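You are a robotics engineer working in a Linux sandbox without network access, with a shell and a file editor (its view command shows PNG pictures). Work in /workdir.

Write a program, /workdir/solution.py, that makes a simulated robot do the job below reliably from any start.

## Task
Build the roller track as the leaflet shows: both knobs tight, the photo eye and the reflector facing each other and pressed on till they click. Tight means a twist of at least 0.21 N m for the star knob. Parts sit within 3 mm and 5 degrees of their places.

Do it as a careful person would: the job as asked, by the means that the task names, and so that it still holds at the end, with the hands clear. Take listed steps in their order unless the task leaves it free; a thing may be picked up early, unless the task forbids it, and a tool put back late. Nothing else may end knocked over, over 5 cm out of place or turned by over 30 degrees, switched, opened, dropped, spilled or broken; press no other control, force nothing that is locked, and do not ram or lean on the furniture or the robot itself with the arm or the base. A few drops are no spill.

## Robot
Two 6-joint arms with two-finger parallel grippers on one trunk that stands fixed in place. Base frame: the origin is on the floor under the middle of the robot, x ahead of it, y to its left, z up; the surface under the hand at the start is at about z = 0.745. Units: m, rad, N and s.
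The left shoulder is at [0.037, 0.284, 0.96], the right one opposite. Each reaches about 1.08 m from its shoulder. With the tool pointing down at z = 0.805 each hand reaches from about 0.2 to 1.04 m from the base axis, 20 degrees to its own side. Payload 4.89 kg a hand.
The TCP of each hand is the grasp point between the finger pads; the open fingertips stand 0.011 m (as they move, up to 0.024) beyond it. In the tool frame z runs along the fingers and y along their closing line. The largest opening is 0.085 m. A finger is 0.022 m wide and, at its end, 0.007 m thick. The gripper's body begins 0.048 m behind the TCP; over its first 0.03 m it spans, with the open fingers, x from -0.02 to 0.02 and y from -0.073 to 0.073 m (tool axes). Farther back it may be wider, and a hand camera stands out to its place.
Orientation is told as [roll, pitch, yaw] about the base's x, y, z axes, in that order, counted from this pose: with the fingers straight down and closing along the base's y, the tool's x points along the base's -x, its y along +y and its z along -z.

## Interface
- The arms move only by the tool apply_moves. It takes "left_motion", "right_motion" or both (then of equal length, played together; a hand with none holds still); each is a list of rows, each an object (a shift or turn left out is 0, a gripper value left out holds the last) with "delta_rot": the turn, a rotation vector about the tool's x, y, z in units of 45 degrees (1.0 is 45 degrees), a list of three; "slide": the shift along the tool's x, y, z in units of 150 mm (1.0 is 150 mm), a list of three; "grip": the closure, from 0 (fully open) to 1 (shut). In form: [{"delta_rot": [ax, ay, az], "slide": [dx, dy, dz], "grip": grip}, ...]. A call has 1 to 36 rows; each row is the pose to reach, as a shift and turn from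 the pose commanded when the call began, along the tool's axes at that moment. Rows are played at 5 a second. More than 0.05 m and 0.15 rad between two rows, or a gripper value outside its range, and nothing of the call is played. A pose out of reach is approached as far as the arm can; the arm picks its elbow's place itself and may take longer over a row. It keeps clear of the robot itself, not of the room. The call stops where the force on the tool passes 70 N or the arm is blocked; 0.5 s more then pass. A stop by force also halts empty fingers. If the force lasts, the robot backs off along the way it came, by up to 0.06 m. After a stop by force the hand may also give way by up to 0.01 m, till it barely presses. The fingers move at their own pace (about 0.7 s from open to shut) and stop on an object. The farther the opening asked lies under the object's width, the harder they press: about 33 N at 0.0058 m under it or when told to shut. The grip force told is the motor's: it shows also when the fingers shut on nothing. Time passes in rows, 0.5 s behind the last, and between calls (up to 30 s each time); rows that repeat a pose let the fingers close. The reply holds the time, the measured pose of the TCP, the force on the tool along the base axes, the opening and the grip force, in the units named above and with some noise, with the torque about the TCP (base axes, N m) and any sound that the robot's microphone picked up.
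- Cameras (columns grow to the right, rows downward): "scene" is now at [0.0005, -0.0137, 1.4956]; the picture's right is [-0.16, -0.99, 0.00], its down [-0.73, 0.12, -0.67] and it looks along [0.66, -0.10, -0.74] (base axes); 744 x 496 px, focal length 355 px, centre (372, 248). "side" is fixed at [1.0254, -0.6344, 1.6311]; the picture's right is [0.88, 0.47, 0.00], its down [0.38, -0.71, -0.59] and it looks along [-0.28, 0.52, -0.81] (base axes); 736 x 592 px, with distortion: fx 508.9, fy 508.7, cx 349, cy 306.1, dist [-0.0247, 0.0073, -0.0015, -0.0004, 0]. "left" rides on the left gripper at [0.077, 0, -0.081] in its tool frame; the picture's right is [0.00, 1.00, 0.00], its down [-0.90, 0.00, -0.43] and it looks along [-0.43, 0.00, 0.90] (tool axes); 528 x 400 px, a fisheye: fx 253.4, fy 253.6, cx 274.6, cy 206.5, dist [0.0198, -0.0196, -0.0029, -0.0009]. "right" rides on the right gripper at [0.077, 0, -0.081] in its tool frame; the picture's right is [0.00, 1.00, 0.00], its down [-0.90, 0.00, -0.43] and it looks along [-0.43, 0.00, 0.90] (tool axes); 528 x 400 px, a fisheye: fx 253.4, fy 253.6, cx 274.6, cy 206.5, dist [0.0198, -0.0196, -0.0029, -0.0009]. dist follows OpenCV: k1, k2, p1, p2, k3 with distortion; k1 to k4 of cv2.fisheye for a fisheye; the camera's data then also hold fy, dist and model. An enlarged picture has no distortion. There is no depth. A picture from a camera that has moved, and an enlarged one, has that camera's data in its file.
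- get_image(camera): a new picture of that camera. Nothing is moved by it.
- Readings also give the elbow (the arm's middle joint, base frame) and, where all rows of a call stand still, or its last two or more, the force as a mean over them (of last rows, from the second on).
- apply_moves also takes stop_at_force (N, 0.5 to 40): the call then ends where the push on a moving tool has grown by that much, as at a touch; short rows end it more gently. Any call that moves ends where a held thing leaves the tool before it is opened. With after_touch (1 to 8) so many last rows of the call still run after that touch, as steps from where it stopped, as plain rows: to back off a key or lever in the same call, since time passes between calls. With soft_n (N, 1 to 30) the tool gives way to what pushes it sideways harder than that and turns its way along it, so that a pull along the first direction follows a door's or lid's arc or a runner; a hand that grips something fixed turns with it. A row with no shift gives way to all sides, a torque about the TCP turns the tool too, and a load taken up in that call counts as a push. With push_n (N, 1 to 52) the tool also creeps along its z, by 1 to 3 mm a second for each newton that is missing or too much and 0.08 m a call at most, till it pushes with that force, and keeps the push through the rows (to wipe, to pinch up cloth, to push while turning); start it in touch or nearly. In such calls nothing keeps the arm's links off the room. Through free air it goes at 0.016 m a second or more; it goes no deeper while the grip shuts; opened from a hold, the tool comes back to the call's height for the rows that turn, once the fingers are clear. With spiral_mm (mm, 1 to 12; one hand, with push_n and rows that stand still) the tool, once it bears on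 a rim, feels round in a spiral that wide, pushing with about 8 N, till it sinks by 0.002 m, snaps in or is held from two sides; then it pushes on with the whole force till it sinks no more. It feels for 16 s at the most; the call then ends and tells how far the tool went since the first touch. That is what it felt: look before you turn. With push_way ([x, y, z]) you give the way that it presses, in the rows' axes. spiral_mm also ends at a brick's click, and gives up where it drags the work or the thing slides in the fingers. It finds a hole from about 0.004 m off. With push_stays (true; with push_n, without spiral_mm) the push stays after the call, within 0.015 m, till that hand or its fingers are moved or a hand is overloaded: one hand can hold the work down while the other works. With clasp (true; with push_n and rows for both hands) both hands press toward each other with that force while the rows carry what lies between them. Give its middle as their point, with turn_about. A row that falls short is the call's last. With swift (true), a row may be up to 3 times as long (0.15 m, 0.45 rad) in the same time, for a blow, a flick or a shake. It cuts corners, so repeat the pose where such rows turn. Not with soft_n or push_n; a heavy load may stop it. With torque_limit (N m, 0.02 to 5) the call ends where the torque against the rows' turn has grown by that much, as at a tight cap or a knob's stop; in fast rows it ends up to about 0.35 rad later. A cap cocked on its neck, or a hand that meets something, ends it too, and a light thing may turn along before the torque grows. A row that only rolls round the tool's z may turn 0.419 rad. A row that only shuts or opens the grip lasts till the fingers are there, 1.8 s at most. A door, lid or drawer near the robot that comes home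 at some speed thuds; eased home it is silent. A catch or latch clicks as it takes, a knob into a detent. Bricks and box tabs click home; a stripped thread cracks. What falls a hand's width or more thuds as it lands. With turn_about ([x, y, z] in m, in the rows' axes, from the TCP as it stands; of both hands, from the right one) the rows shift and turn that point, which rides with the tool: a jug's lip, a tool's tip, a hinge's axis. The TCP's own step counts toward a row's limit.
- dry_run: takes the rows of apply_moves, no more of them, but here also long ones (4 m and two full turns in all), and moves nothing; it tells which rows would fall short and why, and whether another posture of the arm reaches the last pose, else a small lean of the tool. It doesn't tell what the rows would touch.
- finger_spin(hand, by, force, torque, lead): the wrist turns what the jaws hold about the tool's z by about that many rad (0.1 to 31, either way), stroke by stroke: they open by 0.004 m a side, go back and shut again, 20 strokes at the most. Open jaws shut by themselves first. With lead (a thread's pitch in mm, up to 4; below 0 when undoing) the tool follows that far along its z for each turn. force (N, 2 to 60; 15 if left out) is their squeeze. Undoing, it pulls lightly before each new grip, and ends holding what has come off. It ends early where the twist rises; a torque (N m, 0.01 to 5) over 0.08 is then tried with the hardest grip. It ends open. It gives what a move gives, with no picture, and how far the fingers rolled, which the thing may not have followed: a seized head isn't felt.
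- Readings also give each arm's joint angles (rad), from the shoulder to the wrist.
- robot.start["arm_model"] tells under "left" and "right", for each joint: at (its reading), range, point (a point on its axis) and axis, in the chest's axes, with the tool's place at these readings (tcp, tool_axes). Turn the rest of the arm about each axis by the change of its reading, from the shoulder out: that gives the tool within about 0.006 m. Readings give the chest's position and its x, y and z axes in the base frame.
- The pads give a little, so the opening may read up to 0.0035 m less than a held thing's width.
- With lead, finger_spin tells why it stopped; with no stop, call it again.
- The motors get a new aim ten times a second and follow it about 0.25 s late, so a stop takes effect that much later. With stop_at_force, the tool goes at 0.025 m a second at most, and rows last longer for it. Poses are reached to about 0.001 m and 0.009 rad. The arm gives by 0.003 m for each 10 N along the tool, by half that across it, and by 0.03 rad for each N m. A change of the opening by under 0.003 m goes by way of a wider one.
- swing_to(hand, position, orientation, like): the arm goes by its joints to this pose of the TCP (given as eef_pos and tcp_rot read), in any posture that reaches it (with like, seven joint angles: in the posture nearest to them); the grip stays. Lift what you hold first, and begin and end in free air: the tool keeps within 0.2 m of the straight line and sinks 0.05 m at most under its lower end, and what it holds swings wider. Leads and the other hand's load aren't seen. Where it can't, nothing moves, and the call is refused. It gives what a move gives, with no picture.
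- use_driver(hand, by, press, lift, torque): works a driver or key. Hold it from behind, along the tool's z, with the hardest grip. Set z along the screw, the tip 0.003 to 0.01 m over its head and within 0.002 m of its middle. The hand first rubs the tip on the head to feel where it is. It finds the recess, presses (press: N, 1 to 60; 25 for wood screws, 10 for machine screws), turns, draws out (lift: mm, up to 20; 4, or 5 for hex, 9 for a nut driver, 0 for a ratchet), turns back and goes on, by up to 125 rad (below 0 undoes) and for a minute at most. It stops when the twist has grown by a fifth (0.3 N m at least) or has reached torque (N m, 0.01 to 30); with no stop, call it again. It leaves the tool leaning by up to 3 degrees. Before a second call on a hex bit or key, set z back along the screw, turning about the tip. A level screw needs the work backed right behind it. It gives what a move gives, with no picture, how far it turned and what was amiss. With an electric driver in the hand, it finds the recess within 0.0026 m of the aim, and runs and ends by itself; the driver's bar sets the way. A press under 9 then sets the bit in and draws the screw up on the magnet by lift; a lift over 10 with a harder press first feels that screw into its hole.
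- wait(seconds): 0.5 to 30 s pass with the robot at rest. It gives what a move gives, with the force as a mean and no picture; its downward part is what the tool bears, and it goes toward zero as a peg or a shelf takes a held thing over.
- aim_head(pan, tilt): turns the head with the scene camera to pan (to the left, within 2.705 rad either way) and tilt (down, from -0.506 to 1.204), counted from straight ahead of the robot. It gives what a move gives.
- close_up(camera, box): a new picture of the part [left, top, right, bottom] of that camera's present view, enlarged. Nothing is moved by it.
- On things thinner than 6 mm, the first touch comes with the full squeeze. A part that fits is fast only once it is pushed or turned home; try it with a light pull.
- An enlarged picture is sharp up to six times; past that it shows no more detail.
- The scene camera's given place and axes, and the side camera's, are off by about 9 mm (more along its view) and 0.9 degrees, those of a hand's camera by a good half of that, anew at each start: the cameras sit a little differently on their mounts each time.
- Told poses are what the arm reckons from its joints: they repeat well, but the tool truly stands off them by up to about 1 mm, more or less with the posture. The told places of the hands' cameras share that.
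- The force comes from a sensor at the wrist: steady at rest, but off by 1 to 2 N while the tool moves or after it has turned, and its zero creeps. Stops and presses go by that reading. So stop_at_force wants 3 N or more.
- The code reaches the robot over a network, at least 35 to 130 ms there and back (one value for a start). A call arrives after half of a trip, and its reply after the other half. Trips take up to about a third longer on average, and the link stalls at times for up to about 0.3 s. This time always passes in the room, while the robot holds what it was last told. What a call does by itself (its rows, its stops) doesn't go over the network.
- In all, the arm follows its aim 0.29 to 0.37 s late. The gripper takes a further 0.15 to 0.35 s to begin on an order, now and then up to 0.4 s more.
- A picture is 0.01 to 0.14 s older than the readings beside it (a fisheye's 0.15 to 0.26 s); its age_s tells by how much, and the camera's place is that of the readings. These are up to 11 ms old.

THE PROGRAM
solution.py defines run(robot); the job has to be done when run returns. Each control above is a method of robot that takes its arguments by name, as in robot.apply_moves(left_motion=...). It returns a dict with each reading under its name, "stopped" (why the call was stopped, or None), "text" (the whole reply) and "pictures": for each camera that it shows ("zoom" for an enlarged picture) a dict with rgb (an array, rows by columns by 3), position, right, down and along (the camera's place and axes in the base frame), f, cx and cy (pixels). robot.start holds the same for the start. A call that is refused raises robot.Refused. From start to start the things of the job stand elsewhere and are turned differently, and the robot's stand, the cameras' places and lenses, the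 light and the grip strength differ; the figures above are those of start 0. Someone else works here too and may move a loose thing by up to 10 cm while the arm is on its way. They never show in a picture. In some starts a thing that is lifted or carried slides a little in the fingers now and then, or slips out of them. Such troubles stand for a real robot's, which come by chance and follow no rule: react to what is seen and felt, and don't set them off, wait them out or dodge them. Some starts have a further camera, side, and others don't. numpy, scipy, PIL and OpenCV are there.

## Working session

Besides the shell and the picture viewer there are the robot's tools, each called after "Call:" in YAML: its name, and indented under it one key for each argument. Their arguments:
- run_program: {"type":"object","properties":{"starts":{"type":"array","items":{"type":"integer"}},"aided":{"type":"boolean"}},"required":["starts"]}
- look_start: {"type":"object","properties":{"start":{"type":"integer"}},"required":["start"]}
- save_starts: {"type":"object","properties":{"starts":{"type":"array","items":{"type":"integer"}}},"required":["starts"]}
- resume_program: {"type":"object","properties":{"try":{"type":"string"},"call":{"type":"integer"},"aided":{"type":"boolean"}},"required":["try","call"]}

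Start 0 reads:
time_s: 0.0
left_eef_pos: [0.5215, 0.2051, 1.1007]
left_tcp_rot: [0.0, 0.002, 0.002]
left_force: [0.0, 0.0, 0.0]
left_wrist_torque: [0.0, 0.0, 0.0]
left_opening: 0.0851
left_grip_force: 0.1
left_joint angles: [0.169, 0.003, 0.0, 1.674, 1.677, 1.569, 0.169]
left_elbow: [0.06, 0.4129, 1.3852]
right_eef_pos: [0.6283, -0.3046, 1.105]
right_tcp_rot: [0.0, 0.0, 0.0]
right_force: [0.0, 0.0, 0.0]
right_wrist_torque: [0.0, 0.0, 0.0]
right_opening: 0.0851
right_grip_force: 0.0
right_joint angles: [-0.033, 0.173, 0.0, 1.478, 1.653, 1.571, -0.033]
right_elbow: [0.134, -0.415, 1.3789]
chest position: [0.0001, -0.0001, 0.9601]
chest axes: [[1.0, 0.0004, 0.0], [-0.0004, 1.0, 0.0], [0.0, 0.0, 1.0]]
head pan, tilt: [-0.157, 0.834]
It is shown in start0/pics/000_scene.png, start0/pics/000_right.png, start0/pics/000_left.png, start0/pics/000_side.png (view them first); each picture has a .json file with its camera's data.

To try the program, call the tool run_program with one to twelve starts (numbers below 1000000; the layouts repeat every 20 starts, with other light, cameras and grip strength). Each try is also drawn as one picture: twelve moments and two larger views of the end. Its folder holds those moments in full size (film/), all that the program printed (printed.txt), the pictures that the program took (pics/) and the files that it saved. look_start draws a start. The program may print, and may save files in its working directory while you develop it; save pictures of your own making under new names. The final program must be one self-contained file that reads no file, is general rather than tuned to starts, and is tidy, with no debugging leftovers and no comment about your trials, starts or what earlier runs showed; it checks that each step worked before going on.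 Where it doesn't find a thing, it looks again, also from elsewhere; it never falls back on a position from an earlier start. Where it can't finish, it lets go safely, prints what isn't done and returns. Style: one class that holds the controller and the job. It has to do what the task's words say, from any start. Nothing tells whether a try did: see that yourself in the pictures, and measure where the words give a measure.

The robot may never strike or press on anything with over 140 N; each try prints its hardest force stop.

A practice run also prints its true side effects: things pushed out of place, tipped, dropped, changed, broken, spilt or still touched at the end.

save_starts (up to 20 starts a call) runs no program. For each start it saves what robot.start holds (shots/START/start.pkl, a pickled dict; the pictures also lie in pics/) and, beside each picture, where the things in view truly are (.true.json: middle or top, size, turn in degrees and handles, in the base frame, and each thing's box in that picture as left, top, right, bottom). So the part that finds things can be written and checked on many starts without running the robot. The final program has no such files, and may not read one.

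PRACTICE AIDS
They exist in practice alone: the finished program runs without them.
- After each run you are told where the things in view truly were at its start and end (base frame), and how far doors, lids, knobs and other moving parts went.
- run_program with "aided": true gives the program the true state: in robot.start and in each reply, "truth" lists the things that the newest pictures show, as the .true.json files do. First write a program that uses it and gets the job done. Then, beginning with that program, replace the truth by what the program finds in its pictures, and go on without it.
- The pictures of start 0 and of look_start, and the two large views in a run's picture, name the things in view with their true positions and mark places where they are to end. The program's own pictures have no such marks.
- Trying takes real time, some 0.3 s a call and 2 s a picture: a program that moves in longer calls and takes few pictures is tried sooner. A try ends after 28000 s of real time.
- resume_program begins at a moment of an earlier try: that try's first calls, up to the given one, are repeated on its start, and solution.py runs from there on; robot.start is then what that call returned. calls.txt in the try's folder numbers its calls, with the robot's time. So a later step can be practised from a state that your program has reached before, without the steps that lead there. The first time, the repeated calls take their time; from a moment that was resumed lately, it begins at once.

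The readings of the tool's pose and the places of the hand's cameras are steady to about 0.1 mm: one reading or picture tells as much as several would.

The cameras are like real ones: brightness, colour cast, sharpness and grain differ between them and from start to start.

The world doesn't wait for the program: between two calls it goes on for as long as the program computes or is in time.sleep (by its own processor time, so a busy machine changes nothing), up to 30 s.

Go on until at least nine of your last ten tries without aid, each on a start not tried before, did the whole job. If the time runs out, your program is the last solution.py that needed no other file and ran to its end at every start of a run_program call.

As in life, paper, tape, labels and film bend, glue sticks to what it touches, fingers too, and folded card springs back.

```bash
cd /workdir && ls -laR . | head -50 && cat start0/pics/*.json
```

```text
.:
total 16
drwxr-xr-x  4 agent agent 4096 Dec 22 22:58 .
drwxr-xr-x 22 root  root  4096 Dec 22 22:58 ..
drwxr-xr-x  2 agent agent 4096 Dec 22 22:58 pics
drwxr-xr-x  3 agent agent 4096 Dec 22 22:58 start0

./pics:
total 8
drwxr-xr-x 2 agent agent 4096 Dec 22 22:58 .
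drwxr-xr-x 4 agent agent 4096 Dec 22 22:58 ..

./start0:
total 12
drwxr-xr-x 3 agent agent 4096 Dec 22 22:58 .
drwxr-xr-x 4 agent agent 4096 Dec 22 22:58 ..
drwxr-xr-x 2 agent agent 4096 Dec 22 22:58 pics

./start0/pics:
total 1752
drwxr-xr-x 2 agent agent   4096 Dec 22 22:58 .
drwxr-xr-x 3 agent agent   4096 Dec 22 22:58 ..
-rw-r--r-- 1 agent agent    273 Jan  1  1970 000_left.json
-rw-r--r-- 1 agent agent 281739 Jan  1  1970 000_left.png
-rw-r--r-- 1 agent agent    274 Jan  1  1970 000_right.json
-rw-r--r-- 1 agent agent 297596 Jan  1  1970 000_right.png
-rw-r--r-- 1 agent agent    199 Jan  1  1970 000_scene.json
-rw-r--r-- 1 agent agent 533018 Jan  1  1970 000_scene.png
-rw-r--r-- 1 agent agent    278 Jan  1  1970 000_side.json
-rw-r--r-- 1 agent agent 648987 Jan  1  1970 000_side.png
{"position": [0.4451, 0.2059, 1.1819], "right": [-0.0008, 1.0, -0.0016], "down": [0.9034, 0.0013, 0.429], "along": [0.429, -0.0011, -0.9034], "f": 253.4, "cx": 274.6, "cy": 206.5, "fy": 253.6, "dist": [0.0198, -0.0196, -0.0029, -0.0009], "model": "fisheye", "age_s": 0.225}{"position": [0.5521, -0.3041, 1.1863], "right": [-0.0006, 1.0, 0.0001], "down": [0.9029, 0.0004, 0.4299], "along": [0.4299, 0.0003, -0.9029], "f": 253.4, "cx": 274.6, "cy": 206.5, "fy": 253.6, "dist": [0.0198, -0.0196, -0.0029, -0.0009], "model": "fisheye", "age_s": 0.198}{"position": [0.0005, -0.0137, 1.4956], "right": [-0.1563, -0.9877, 0.0], "down": [-0.7319, 0.1158, -0.6714], "along": [0.6632, -0.105, -0.7411], "f": 355.1, "cx": 372.0, "cy": 248.0, "age_s": 0.037}{"position": [1.0254, -0.6344, 1.6311], "right": [0.8829, 0.4695, 0.0], "down": [0.3783, -0.7113, -0.5925], "along": [-0.2782, 0.5231, -0.8056], "f": 508.9, "cx": 349.0, "cy": 306.1, "fy": 508.7, "dist": [-0.0247, 0.0073, -0.0015, -0.0004, 0], "model": "radial",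 "age_s": 0.021}
```

View /workdir/start0/pics/000_scene.png

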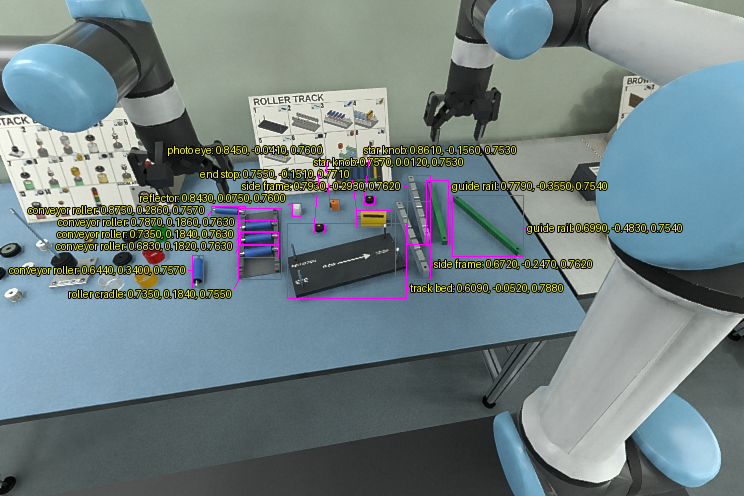

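View /workdir/start0/pics/000_right.png

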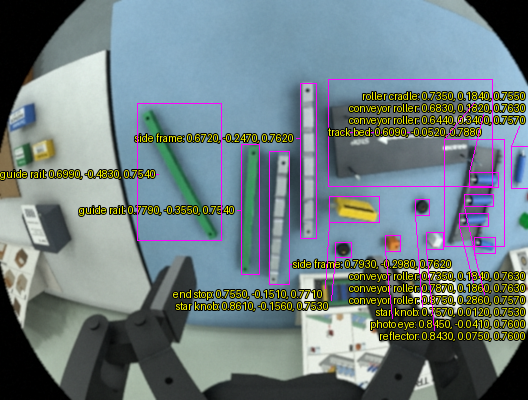

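View /workdir/start0/pics/000_left.png

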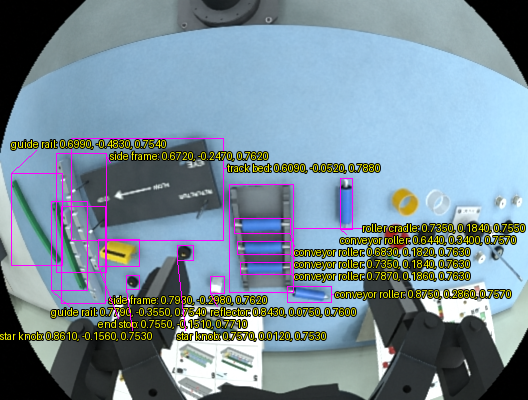

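View /workdir/start0/pics/000_side.png

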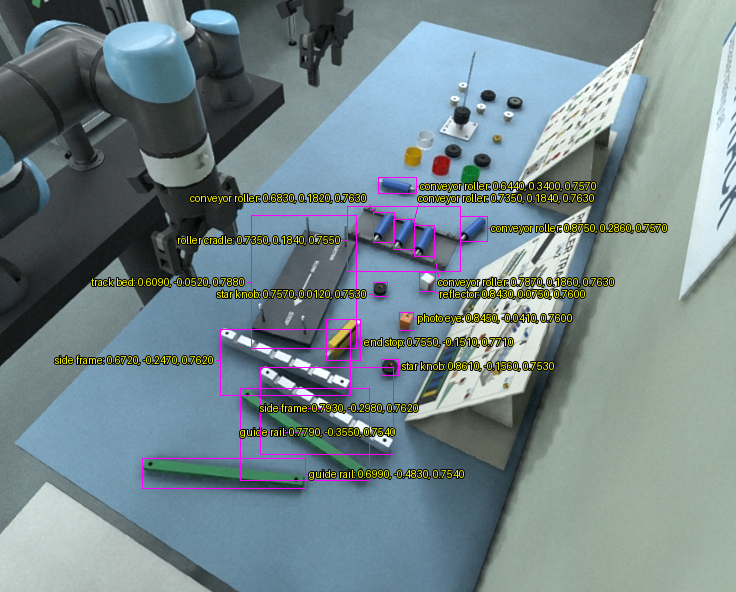

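Call:
save_starts:
  starts: [0,1,2,3,4,5,6,7,8,9,10,11,12,13,14,15,16,17,18,19]

```text
shots/0: start.pkl, pics/000_scene.true.json, pics/000_right.true.json, pics/000_left.true.json, pics/000_side.true.json
shots/1: start.pkl, pics/000_scene.true.json, pics/000_right.true.json, pics/000_left.true.json, pics/000_side.true.json
shots/2: start.pkl, pics/000_scene.true.json, pics/000_right.true.json, pics/000_left.true.json, pics/000_side.true.json
shots/3: start.pkl, pics/000_scene.true.json, pics/000_right.true.json, pics/000_left.true.json, pics/000_side.true.json
shots/4: start.pkl, pics/000_scene.true.json, pics/000_right.true.json, pics/000_left.true.json, pics/000_side.true.json
shots/5: start.pkl, pics/000_scene.true.json, pics/000_right.true.json, pics/000_left.true.json, pics/000_side.true.json
shots/6: start.pkl, pics/000_scene.true.json, pics/000_right.true.json, pics/000_left.true.json, pics/000_side.true.json
shots/7: start.pkl, pics/000_scene.true.json, pics/000_right.true.json, pics/000_left.true.json, pics/000_side.true.json
shots/8: start.pkl, pics/000_scene.true.json, pics/000_right.true.json, pics/000_left.true.json, pics/000_side.true.json
shots/9: start.pkl, pics/000_scene.true.json, pics/000_right.true.json, pics/000_left.true.json, pics/000_side.true.json
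shots/10: start.pkl, pics/000_scene.true.json, pics/000_right.true.json, pics/000_left.true.json, pics/000_side.true.json
shots/11: start.pkl, pics/000_scene.true.json, pics/000_right.true.json, pics/000_left.true.json, pics/000_side.true.json
shots/12: start.pkl, pics/000_scene.true.json, pics/000_right.true.json, pics/000_left.true.json, pics/000_side.true.json
shots/13: start.pkl, pics/000_scene.true.json, pics/000_right.true.json, pics/000_left.true.json, pics/000_side.true.json
shots/14: start.pkl, pics/000_scene.true.json, pics/000_right.true.json, pics/000_left.true.json, pics/000_side.true.json
shots/15: start.pkl, pics/000_scene.true.json, pics/000_right.true.json, pics/000_left.true.json, pics/000_side.true.json
shots/16: start.pkl, pics/000_scene.true.json, pics/000_right.true.json, pics/000_left.true.json, pics/000_side.true.json
shots/17: start.pkl, pics/000_scene.true.json, pics/000_right.true.json, pics/000_left.true.json, pics/000_side.true.json
shots/18: start.pkl, pics/000_scene.true.json, pics/000_right.true.json, pics/000_left.true.json, pics/000_side.true.json
shots/19: start.pkl, pics/000_scene.true.json, pics/000_right.true.json, pics/000_left.true.json, pics/000_side.true.json
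```

```bash
cd /workdir && nproc && free -g && python3 -c "
import sys, numpy, scipy, cv2, PIL
print(sys.version, numpy.__version__, scipy.__version__, cv2.__version__, PIL.__version__)"; pip list 2>/dev/null | head -50
```

```text
2
               total        used        free      shared  buff/cache   available
Mem:               3           0           3           0           0           3
Swap:              0           0           0
3.13.15 (main, Aug  5 2026, 12:25:43) [GCC 15.3.0] 2.3.5 1.16.1 4.12.0 12.3.0
```

```bash
cd /workdir && ls shots/0 shots/0/pics && cat shots/0/pics/000_scene.true.json && python3 -c "
import pickle
d=pickle.load(open('shots/0/start.pkl','rb'))
for k,v in d.items():
    if k=='pictures':
        for c,p in v.items(): print(c,{a:(b.shape if a=='rgb' else b) for a,b in p.items()})
    else: print(k,':',v)
"
```

```text
shots/0:
pics
start.pkl

shots/0/pics:
000_left.json
000_left.png
000_left.true.json
000_right.json
000_right.png
000_right.true.json
000_scene.json
000_scene.png
000_scene.true.json
000_side.json
000_side.png
000_side.true.json
{"time_s": 0.0, "things": [{"name": "track bed", "centre": [0.609, -0.052, 0.788], "size": [0.3, 0.13, 0.086], "yaw": -80.0, "tilt": 0, "foot_top_z": [0.745, 0.831], "box": [287, 223, 406, 298]}, {"name": "side frame", "centre": [0.672, -0.247, 0.762], "size": [0.28, 0.016, 0.034], "yaw": 3.0, "tilt": 0, "foot_top_z": [0.745, 0.779], "box": [395, 201, 430, 279]}, {"name": "guide rail", "centre": [0.779, -0.355, 0.754], "size": [0.28, 0.016, 0.018], "yaw": -6.0, "tilt": 0, "foot_top_z": [0.745, 0.763], "box": [426, 180, 448, 245]}, {"name": "side frame", "centre": [0.793, -0.298, 0.762], "size": [0.28, 0.016, 0.034], "yaw": -4.0, "tilt": 0, "foot_top_z": [0.745, 0.779], "box": [407, 175, 430, 244]},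 {"name": "guide rail", "centre": [0.699, -0.483, 0.754], "size": [0.28, 0.016, 0.018], "yaw": -158.0, "tilt": 0, "foot_top_z": [0.745, 0.763], "box": [452, 195, 523, 256]}, {"name": "conveyor roller", "centre": [0.644, 0.34, 0.757], "size": [0.024, 0.104, 0.024], "yaw": -84.0, "tilt": 4, "foot_top_z": [0.744, 0.769], "box": [192, 255, 203, 287]}, {"name": "conveyor roller", "centre": [0.683, 0.182, 0.763], "size": [0.024, 0.104, 0.024], "yaw": 2.0, "tilt": 0, "foot_top_z": [0.751, 0.775], "box": [239, 245, 278, 257]}, {"name": "conveyor roller", "centre": [0.735, 0.184, 0.763], "size": [0.024, 0.104, 0.024], "yaw": 2.0, "tilt": 0, "foot_top_z": [0.751, 0.775], "box": [240, 232, 278, 244]}, {"name": "conveyor roller", "centre": [0.787, 0.186, 0.763], "size": [0.024, 0.104, 0.024], "yaw": 2.0, "tilt": 0, "foot_top_z": [0.751, 0.775], "box": [241, 220, 277, 231]}, {"name": "conveyor roller", "centre": [0.875, 0.286, 0.757], "size": [0.024, 0.104, 0.024], "yaw": 165.0, "tilt": 26, "foot_top_z": [0.741, 0.773], "box": [211, 206, 245, 215]}, {"name": "end stop", "centre": [0.755, -0.151, 0.771], "size": [0.02, 0.104, 0.052], "yaw": -10.0, "tilt": 0, "foot_top_z": [0.745, 0.797], "box": [356, 210, 391, 227]}, {"name": "star knob", "centre": [0.757, 0.012, 0.753], "size": [0.032, 0.032, 0.016], "yaw": 167.0, "tilt": 0, "foot_top_z": [0.745, 0.761], "box": [314, 223, 324, 233]}, {"name": "star knob", "centre": [0.861, -0.156, 0.753], "size": [0.032, 0.032, 0.016], "yaw": 152.0, "tilt": 0, "foot_top_z": [0.745, 0.761], "box": [364, 195, 374, 204]}, {"name": "photo eye", "centre": [0.845, -0.041, 0.76], "size": [0.022, 0.027, 0.03], "yaw": 4.0, "tilt": 0, "foot_top_z": [0.745, 0.775], "box": [329, 199, 339, 211]}, {"name": "reflector", "centre": [0.843, 0.075, 0.76], "size": [0.022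, 0.025, 0.03], "yaw": 78.0, "tilt": 0, "foot_top_z": [0.745, 0.775], "box": [292, 203, 301, 216]}, {"name": "roller cradle", "centre": [0.735, 0.184, 0.755], "size": [0.112, 0.25, 0.02], "yaw": -88.0, "tilt": 0, "foot_top_z": [0.745, 0.765], "box": [238, 208, 281, 279]}]}stopped : None
text : time_s: 0.0
left_eef_pos: [0.5215, 0.2051, 1.1007]
left_tcp_rot: [0.0, 0.002, 0.002]
left_force: [0.0, 0.0, 0.0]
left_wrist_torque: [0.0, 0.0, 0.0]
left_opening: 0.0851
left_grip_force: 0.1
left_joint angles: [0.169, 0.003, 0.0, 1.674, 1.677, 1.569, 0.169]
left_elbow: [0.06, 0.4129, 1.3852]
right_eef_pos: [0.6283, -0.3046, 1.105]
right_tcp_rot: [0.0, 0.0, 0.0]
right_force: [0.0, 0.0, 0.0]
right_wrist_torque: [0.0, 0.0, 0.0]
right_opening: 0.0851
right_grip_force: 0.0
right_joint angles: [-0.033, 0.173, 0.0, 1.478, 1.653, 1.571, -0.033]
right_elbow: [0.134, -0.415, 1.3789]
chest position: [0.0001, -0.0001, 0.9601]
chest axes: [[1.0, 0.0004, 0.0], [-0.0004, 1.0, 0.0], [0.0, 0.0, 1.0]]
head pan, tilt: [-0.157, 0.834]
time_s : 0.0
left_eef_pos : [0.5215, 0.2051, 1.1007]
left_tcp_rot : [0.0, 0.002, 0.002]
left_force : [0.0, 0.0, 0.0]
left_wrist_torque : [0.0, 0.0, 0.0]
left_opening : 0.0851
left_grip_force : 0.1
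left_joint angles : [0.169, 0.003, 0.0, 1.674, 1.677, 1.569, 0.169]
left_elbow : [0.06, 0.4129, 1.3852]
right_eef_pos : [0.6283, -0.3046, 1.105]
right_tcp_rot : [0.0, 0.0, 0.0]
right_force : [0.0, 0.0, 0.0]
right_wrist_torque : [0.0, 0.0, 0.0]
right_opening : 0.0851
right_grip_force : 0.0
right_joint angles : [-0.033, 0.173, 0.0, 1.478, 1.653, 1.571, -0.033]
right_elbow : [0.134, -0.415, 1.3789]
chest position : [0.0001, -0.0001, 0.9601]
chest axes : [[1.0, 0.0004, 0.0], [-0.0004, 1.0, 0.0], [0.0, 0.0, 1.0]]
head pan, tilt : [-0.157, 0.834]
scene {'position': array([ 5.0000e-04, -1.3700e-02,  1.4956e+00]), 'right': array([-0.1563, -0.9877,  0.    ]), 'down': array([-0.7319,  0.1158, -0.6714]), 'along': array([ 0.6632, -0.105 , -0.7411]), 'f': 355.1, 'cx': 372.0, 'cy': 248.0, 'age_s': 0.037, 'rgb': (496, 744, 3)}
right {'position': array([ 0.5521, -0.3041,  1.1863]), 'right': array([-6.e-04,  1.e+00,  1.e-04]), 'down': array([9.029e-01, 4.000e-04, 4.299e-01]), 'along': array([ 4.299e-01,  3.000e-04, -9.029e-01]), 'f': 253.4, 'cx': 274.6, 'cy': 206.5, 'fy': 253.6, 'dist': array([ 0.0198, -0.0196, -0.0029, -0.0009]), 'model': 'fisheye', 'age_s': 0.198, 'rgb': (400, 528, 3)}
left {'position': array([0.4451, 0.2059, 1.1819]), 'right': array([-8.0e-04,  1.0e+00, -1.6e-03]), 'down': array([0.9034, 0.0013, 0.429 ]), 'along': array([ 0.429 , -0.0011, -0.9034]), 'f': 253.4, 'cx': 274.6, 'cy': 206.5, 'fy': 253.6, 'dist': array([ 0.0198, -0.0196, -0.0029, -0.0009]), 'model': 'fisheye', 'age_s': 0.225, 'rgb': (400, 528, 3)}
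side {'position': array([ 1.0254, -0.6344,  1.6311]), 'right': array([0.8829, 0.4695, 0.    ]), 'down': array([ 0.3783, -0.7113, -0.5925]), 'along': array([-0.2782,  0.5231, -0.8056]), 'f': 508.9, 'cx': 349.0, 'cy': 306.1, 'fy': 508.7, 'dist': array([-0.0247,  0.0073, -0.0015, -0.0004,  0.    ]), 'model': 'radial', 'age_s': 0.021, 'rgb': (592, 736, 3)}
arm_model : {'left': {'at': [0.1693, 0.00401, 0.0, 1.67447, 1.67761, 1.56992, 0.16982], 'range': [[-2.96706, 2.96706], [-1.65806, 1.95477], [0.0, 0.0], [0.03491, 2.86234], [-1.15192, 4.76475], [-2.96706, 2.96706], [-3.05433, 3.05433]], 'point': [[0.06, 0.42, 0.0], [0.0368, 0.284, 0.0], [0.0368, 0.284, 0.0], [0.0605, 0.4128, 0.425], [0.4447, 0.3472, 0.3829], [0.4233, 0.222, 0.3829], [0.5217, 0.205, 0.2828]], 'axis': [[0.0, 0.0, -1.0], [0.1685, 0.9857, 0.0], [0.0, 0.0, 0.0], [0.1685, 0.9857, 0.0], [-0.1685, -0.9857, 0.0], [0.9857, -0.1685, -0.0008], [0.0009, 0.0008, 1.0]], 'slides': [False, False, False, False, False, False, False], 'tcp': [0.5216, 0.2049, 0.1408], 'tool_axes': [[-1.0, -0.0005, 0.0009], [-0.0005, 1.0, -0.0008], [-0.0009, -0.0008, -1.0]]}, 'right': {'at': [-0.03334, 0.17349, 0.0, 1.47812, 1.65213, 1.5701, -0.03351], 'range': [[-2.96706, 2.96706], [-1.65806, 1.95477], [0.0, 0.0], [0.03491, 2.86234], [-1.15192, 4.76475], [-2.96706, 2.96706], [-3.05433, 3.05433]], 'point': [[0.06, -0.42, 0.0], [0.0646, -0.2821, 0.0], [0.0646, -0.2821, 0.0], [0.1335, -0.4154, 0.4186], [0.524, -0.4285, 0.387], [0.5283, -0.3015, 0.387], [0.6283, -0.3048, 0.287]], 'axis': [[0.0, 0.0, 1.0], [0.0333, 0.9994, 0.0], [0.0, 0.0, 0.0], [0.0333, 0.9994, 0.0], [-0.0333, -0.9994, 0.0], [-0.9994, 0.0333, -0.0005], [0.0005, 0.0006, -1.0]], 'slides': [False, False, False, False, False, False, False], 'tcp': [0.6283, -0.3047, 0.145], 'tool_axes':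 [[-1.0, -0.0002, -0.0005], [-0.0002, 1.0, 0.0006], [0.0005, 0.0006, -1.0]]}}
```

View /workdir/shots/0/pics/000_scene.png

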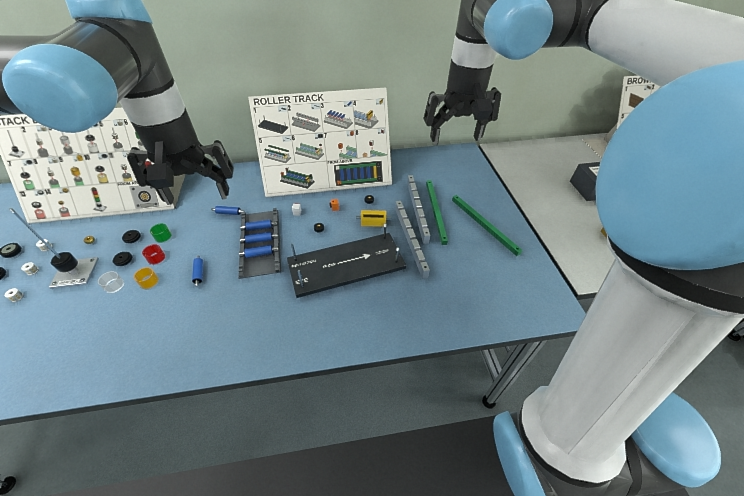

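```bash
cd /workdir && cat > solution.py <<'EOF'
def run(robot):
    r = robot.close_up(camera="scene", box=[245, 85, 395, 200]); print(r["text"]); print({k:(v.shape if k=='rgb' else v) for k,v in r["pictures"]["zoom"].items()})
    robot.close_up(camera="scene", box=[248, 90, 322, 145])
    robot.close_up(camera="scene", box=[318, 88, 392, 143])
    robot.close_up(camera="scene", box=[255, 135, 329, 197])
    robot.close_up(camera="scene", box=[322, 130, 396, 192])
    robot.close_up(camera="scene", box=[280, 190, 420, 300])
    robot.close_up(camera="scene", box=[380, 165, 530, 285])
    robot.close_up(camera="scene", box=[180, 190, 300, 295])
    robot.close_up(camera="side", box=[230, 200, 390, 360])
    robot.close_up(camera="side", box=[320, 260, 450, 390])
    robot.close_up(camera="side", box=[210, 310, 400, 470])
    robot.close_up(camera="side", box=[340, 170, 500, 290])
    r = robot.close_up(camera="right", box=[290, 70, 450, 270]); print({k:(v.shape if k=='rgb' else v) for k,v in r["pictures"]["zoom"].items()})
EOF
```

```text
(no output)
```

Call:
run_program:
  starts: [0]
  aided: true

```text
start 0: the program ran to its end; ended at 1 s after 13 calls; force stops 0; side effects: none; picture: runs/002_start0/film.png
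truly, at the start (base frame, m): track bed middle [0.609, -0.052, 0.788], turned -80.0 degrees; side frame middle [0.672, -0.247, 0.762], turned 3.0 degrees; guide rail middle [0.779, -0.355, 0.754], turned -6.0 degrees; side frame middle [0.793, -0.298, 0.762], turned -4.0 degrees; guide rail middle [0.699, -0.483, 0.754], turned -158.0 degrees; conveyor roller middle [0.644, 0.34, 0.757], turned -84.0 degrees; conveyor roller middle [0.683, 0.182, 0.763], turned 2.0 degrees; conveyor roller middle [0.735, 0.184, 0.763], turned 2.0 degrees; conveyor roller middle [0.787, 0.186, 0.763], turned 2.0 degrees; conveyor roller middle [0.875, 0.286, 0.757], turned 165.0 degrees; end stop middle [0.755, -0.151, 0.771], turned -10.0 degrees; star knob middle [0.757, 0.012, 0.753], turned 167.0 degrees; star knob middle [0.861, -0.156, 0.753], turned 152.0 degrees; photo eye middle [0.845, -0.041, 0.76], turned 4.0 degrees; reflector middle [0.843, 0.075, 0.76], turned 78.0 degrees; roller cradle middle [0.735, 0.184, 0.755], turned -88.0 degrees
truly, at the end (base frame, m): track bed middle [0.609, -0.052, 0.788], turned -80.0 degrees; side frame middle [0.672, -0.247, 0.762], turned 3.0 degrees; guide rail middle [0.779, -0.355, 0.754], turned -6.0 degrees; side frame middle [0.793, -0.298, 0.762], turned -4.0 degrees; guide rail middle [0.699, -0.483, 0.754], turned -158.0 degrees; conveyor roller middle [0.644, 0.34, 0.757], turned -84.0 degrees; conveyor roller middle [0.683, 0.182, 0.763], turned 2.0 degrees; conveyor roller middle [0.735, 0.184, 0.763], turned 2.0 degrees; conveyor roller middle [0.787, 0.186, 0.763], turned 2.0 degrees; conveyor roller middle [0.875, 0.286, 0.757], turned 165.0 degrees; end stop middle [0.755, -0.151, 0.771], turned -10.0 degrees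; star knob middle [0.757, 0.012, 0.753], turned 167.0 degrees; star knob middle [0.861, -0.156, 0.753], turned 152.0 degrees; photo eye middle [0.845, -0.041, 0.76], turned 4.0 degrees; reflector middle [0.843, 0.075, 0.76], turned 78.0 degrees; roller cradle middle [0.735, 0.184, 0.755], turned -88.0 degrees
4.31 times; it has an f, cx and cy of its own
{'position': array([ 5.0000e-04, -1.3700e-02,  1.4956e+00]), 'right': array([-0.1567, -0.9877,  0.    ]), 'down': array([-0.7319,  0.1161, -0.6714]), 'along': array([ 0.6631, -0.1052, -0.7411]), 'f': 1531.5, 'cx': 596.3, 'cy': 703.0, 'age_s': 0.04, 'rgb': (496, 744, 3)}
{'position': array([ 0.552 , -0.3044,  1.1864]), 'right': array([-2.e-04,  1.e+00,  2.e-04]), 'down': array([9.028e-01, 1.000e-04, 4.301e-01]), 'along': array([ 4.301e-01,  2.000e-04, -9.028e-01]), 'f': 507.1, 'cx': 8.6, 'cy': 372.5, 'age_s': 0.175, 'rgb': (528, 528, 3)}
```

```bash
cd /workdir && ls -R runs/002_start0 && cat runs/002_start0/calls.txt
```

```text
runs/002_start0:
calls.txt
film
film.png
pics
printed.txt
solution.py

runs/002_start0/film:
00_0s.png
01_0s.png
02_0s.png
03_0s.png
04_0s.png
05_0s.png
06_1s.png
07_1s.png
08_1s.png
09_1s.png
10_1s.png
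11_1s.png

runs/002_start0/pics:
000_left.json
000_left.png
000_right.json
000_right.png
000_scene.json
000_scene.png
000_side.json
000_side.png
001_zoom.json
001_zoom.png
002_zoom.json
002_zoom.png
003_zoom.json
003_zoom.png
004_zoom.json
004_zoom.png
005_zoom.json
005_zoom.png
006_zoom.json
006_zoom.png
007_zoom.json
007_zoom.png
008_zoom.json
008_zoom.png
009_zoom.json
009_zoom.png
010_zoom.json
010_zoom.png
011_zoom.json
011_zoom.png
012_zoom.json
012_zoom.png
013_zoom.json
013_zoom.png
1 0.1 s close_up
2 0.1 s close_up
3 0.2 s close_up
4 0.2 s close_up
5 0.3 s close_up
6 0.4 s close_up
7 0.4 s close_up
8 0.5 s close_up
9 0.5 s close_up
10 0.6 s close_up
11 0.7 s close_up
12 0.8 s close_up
13 0.8 s close_up
```

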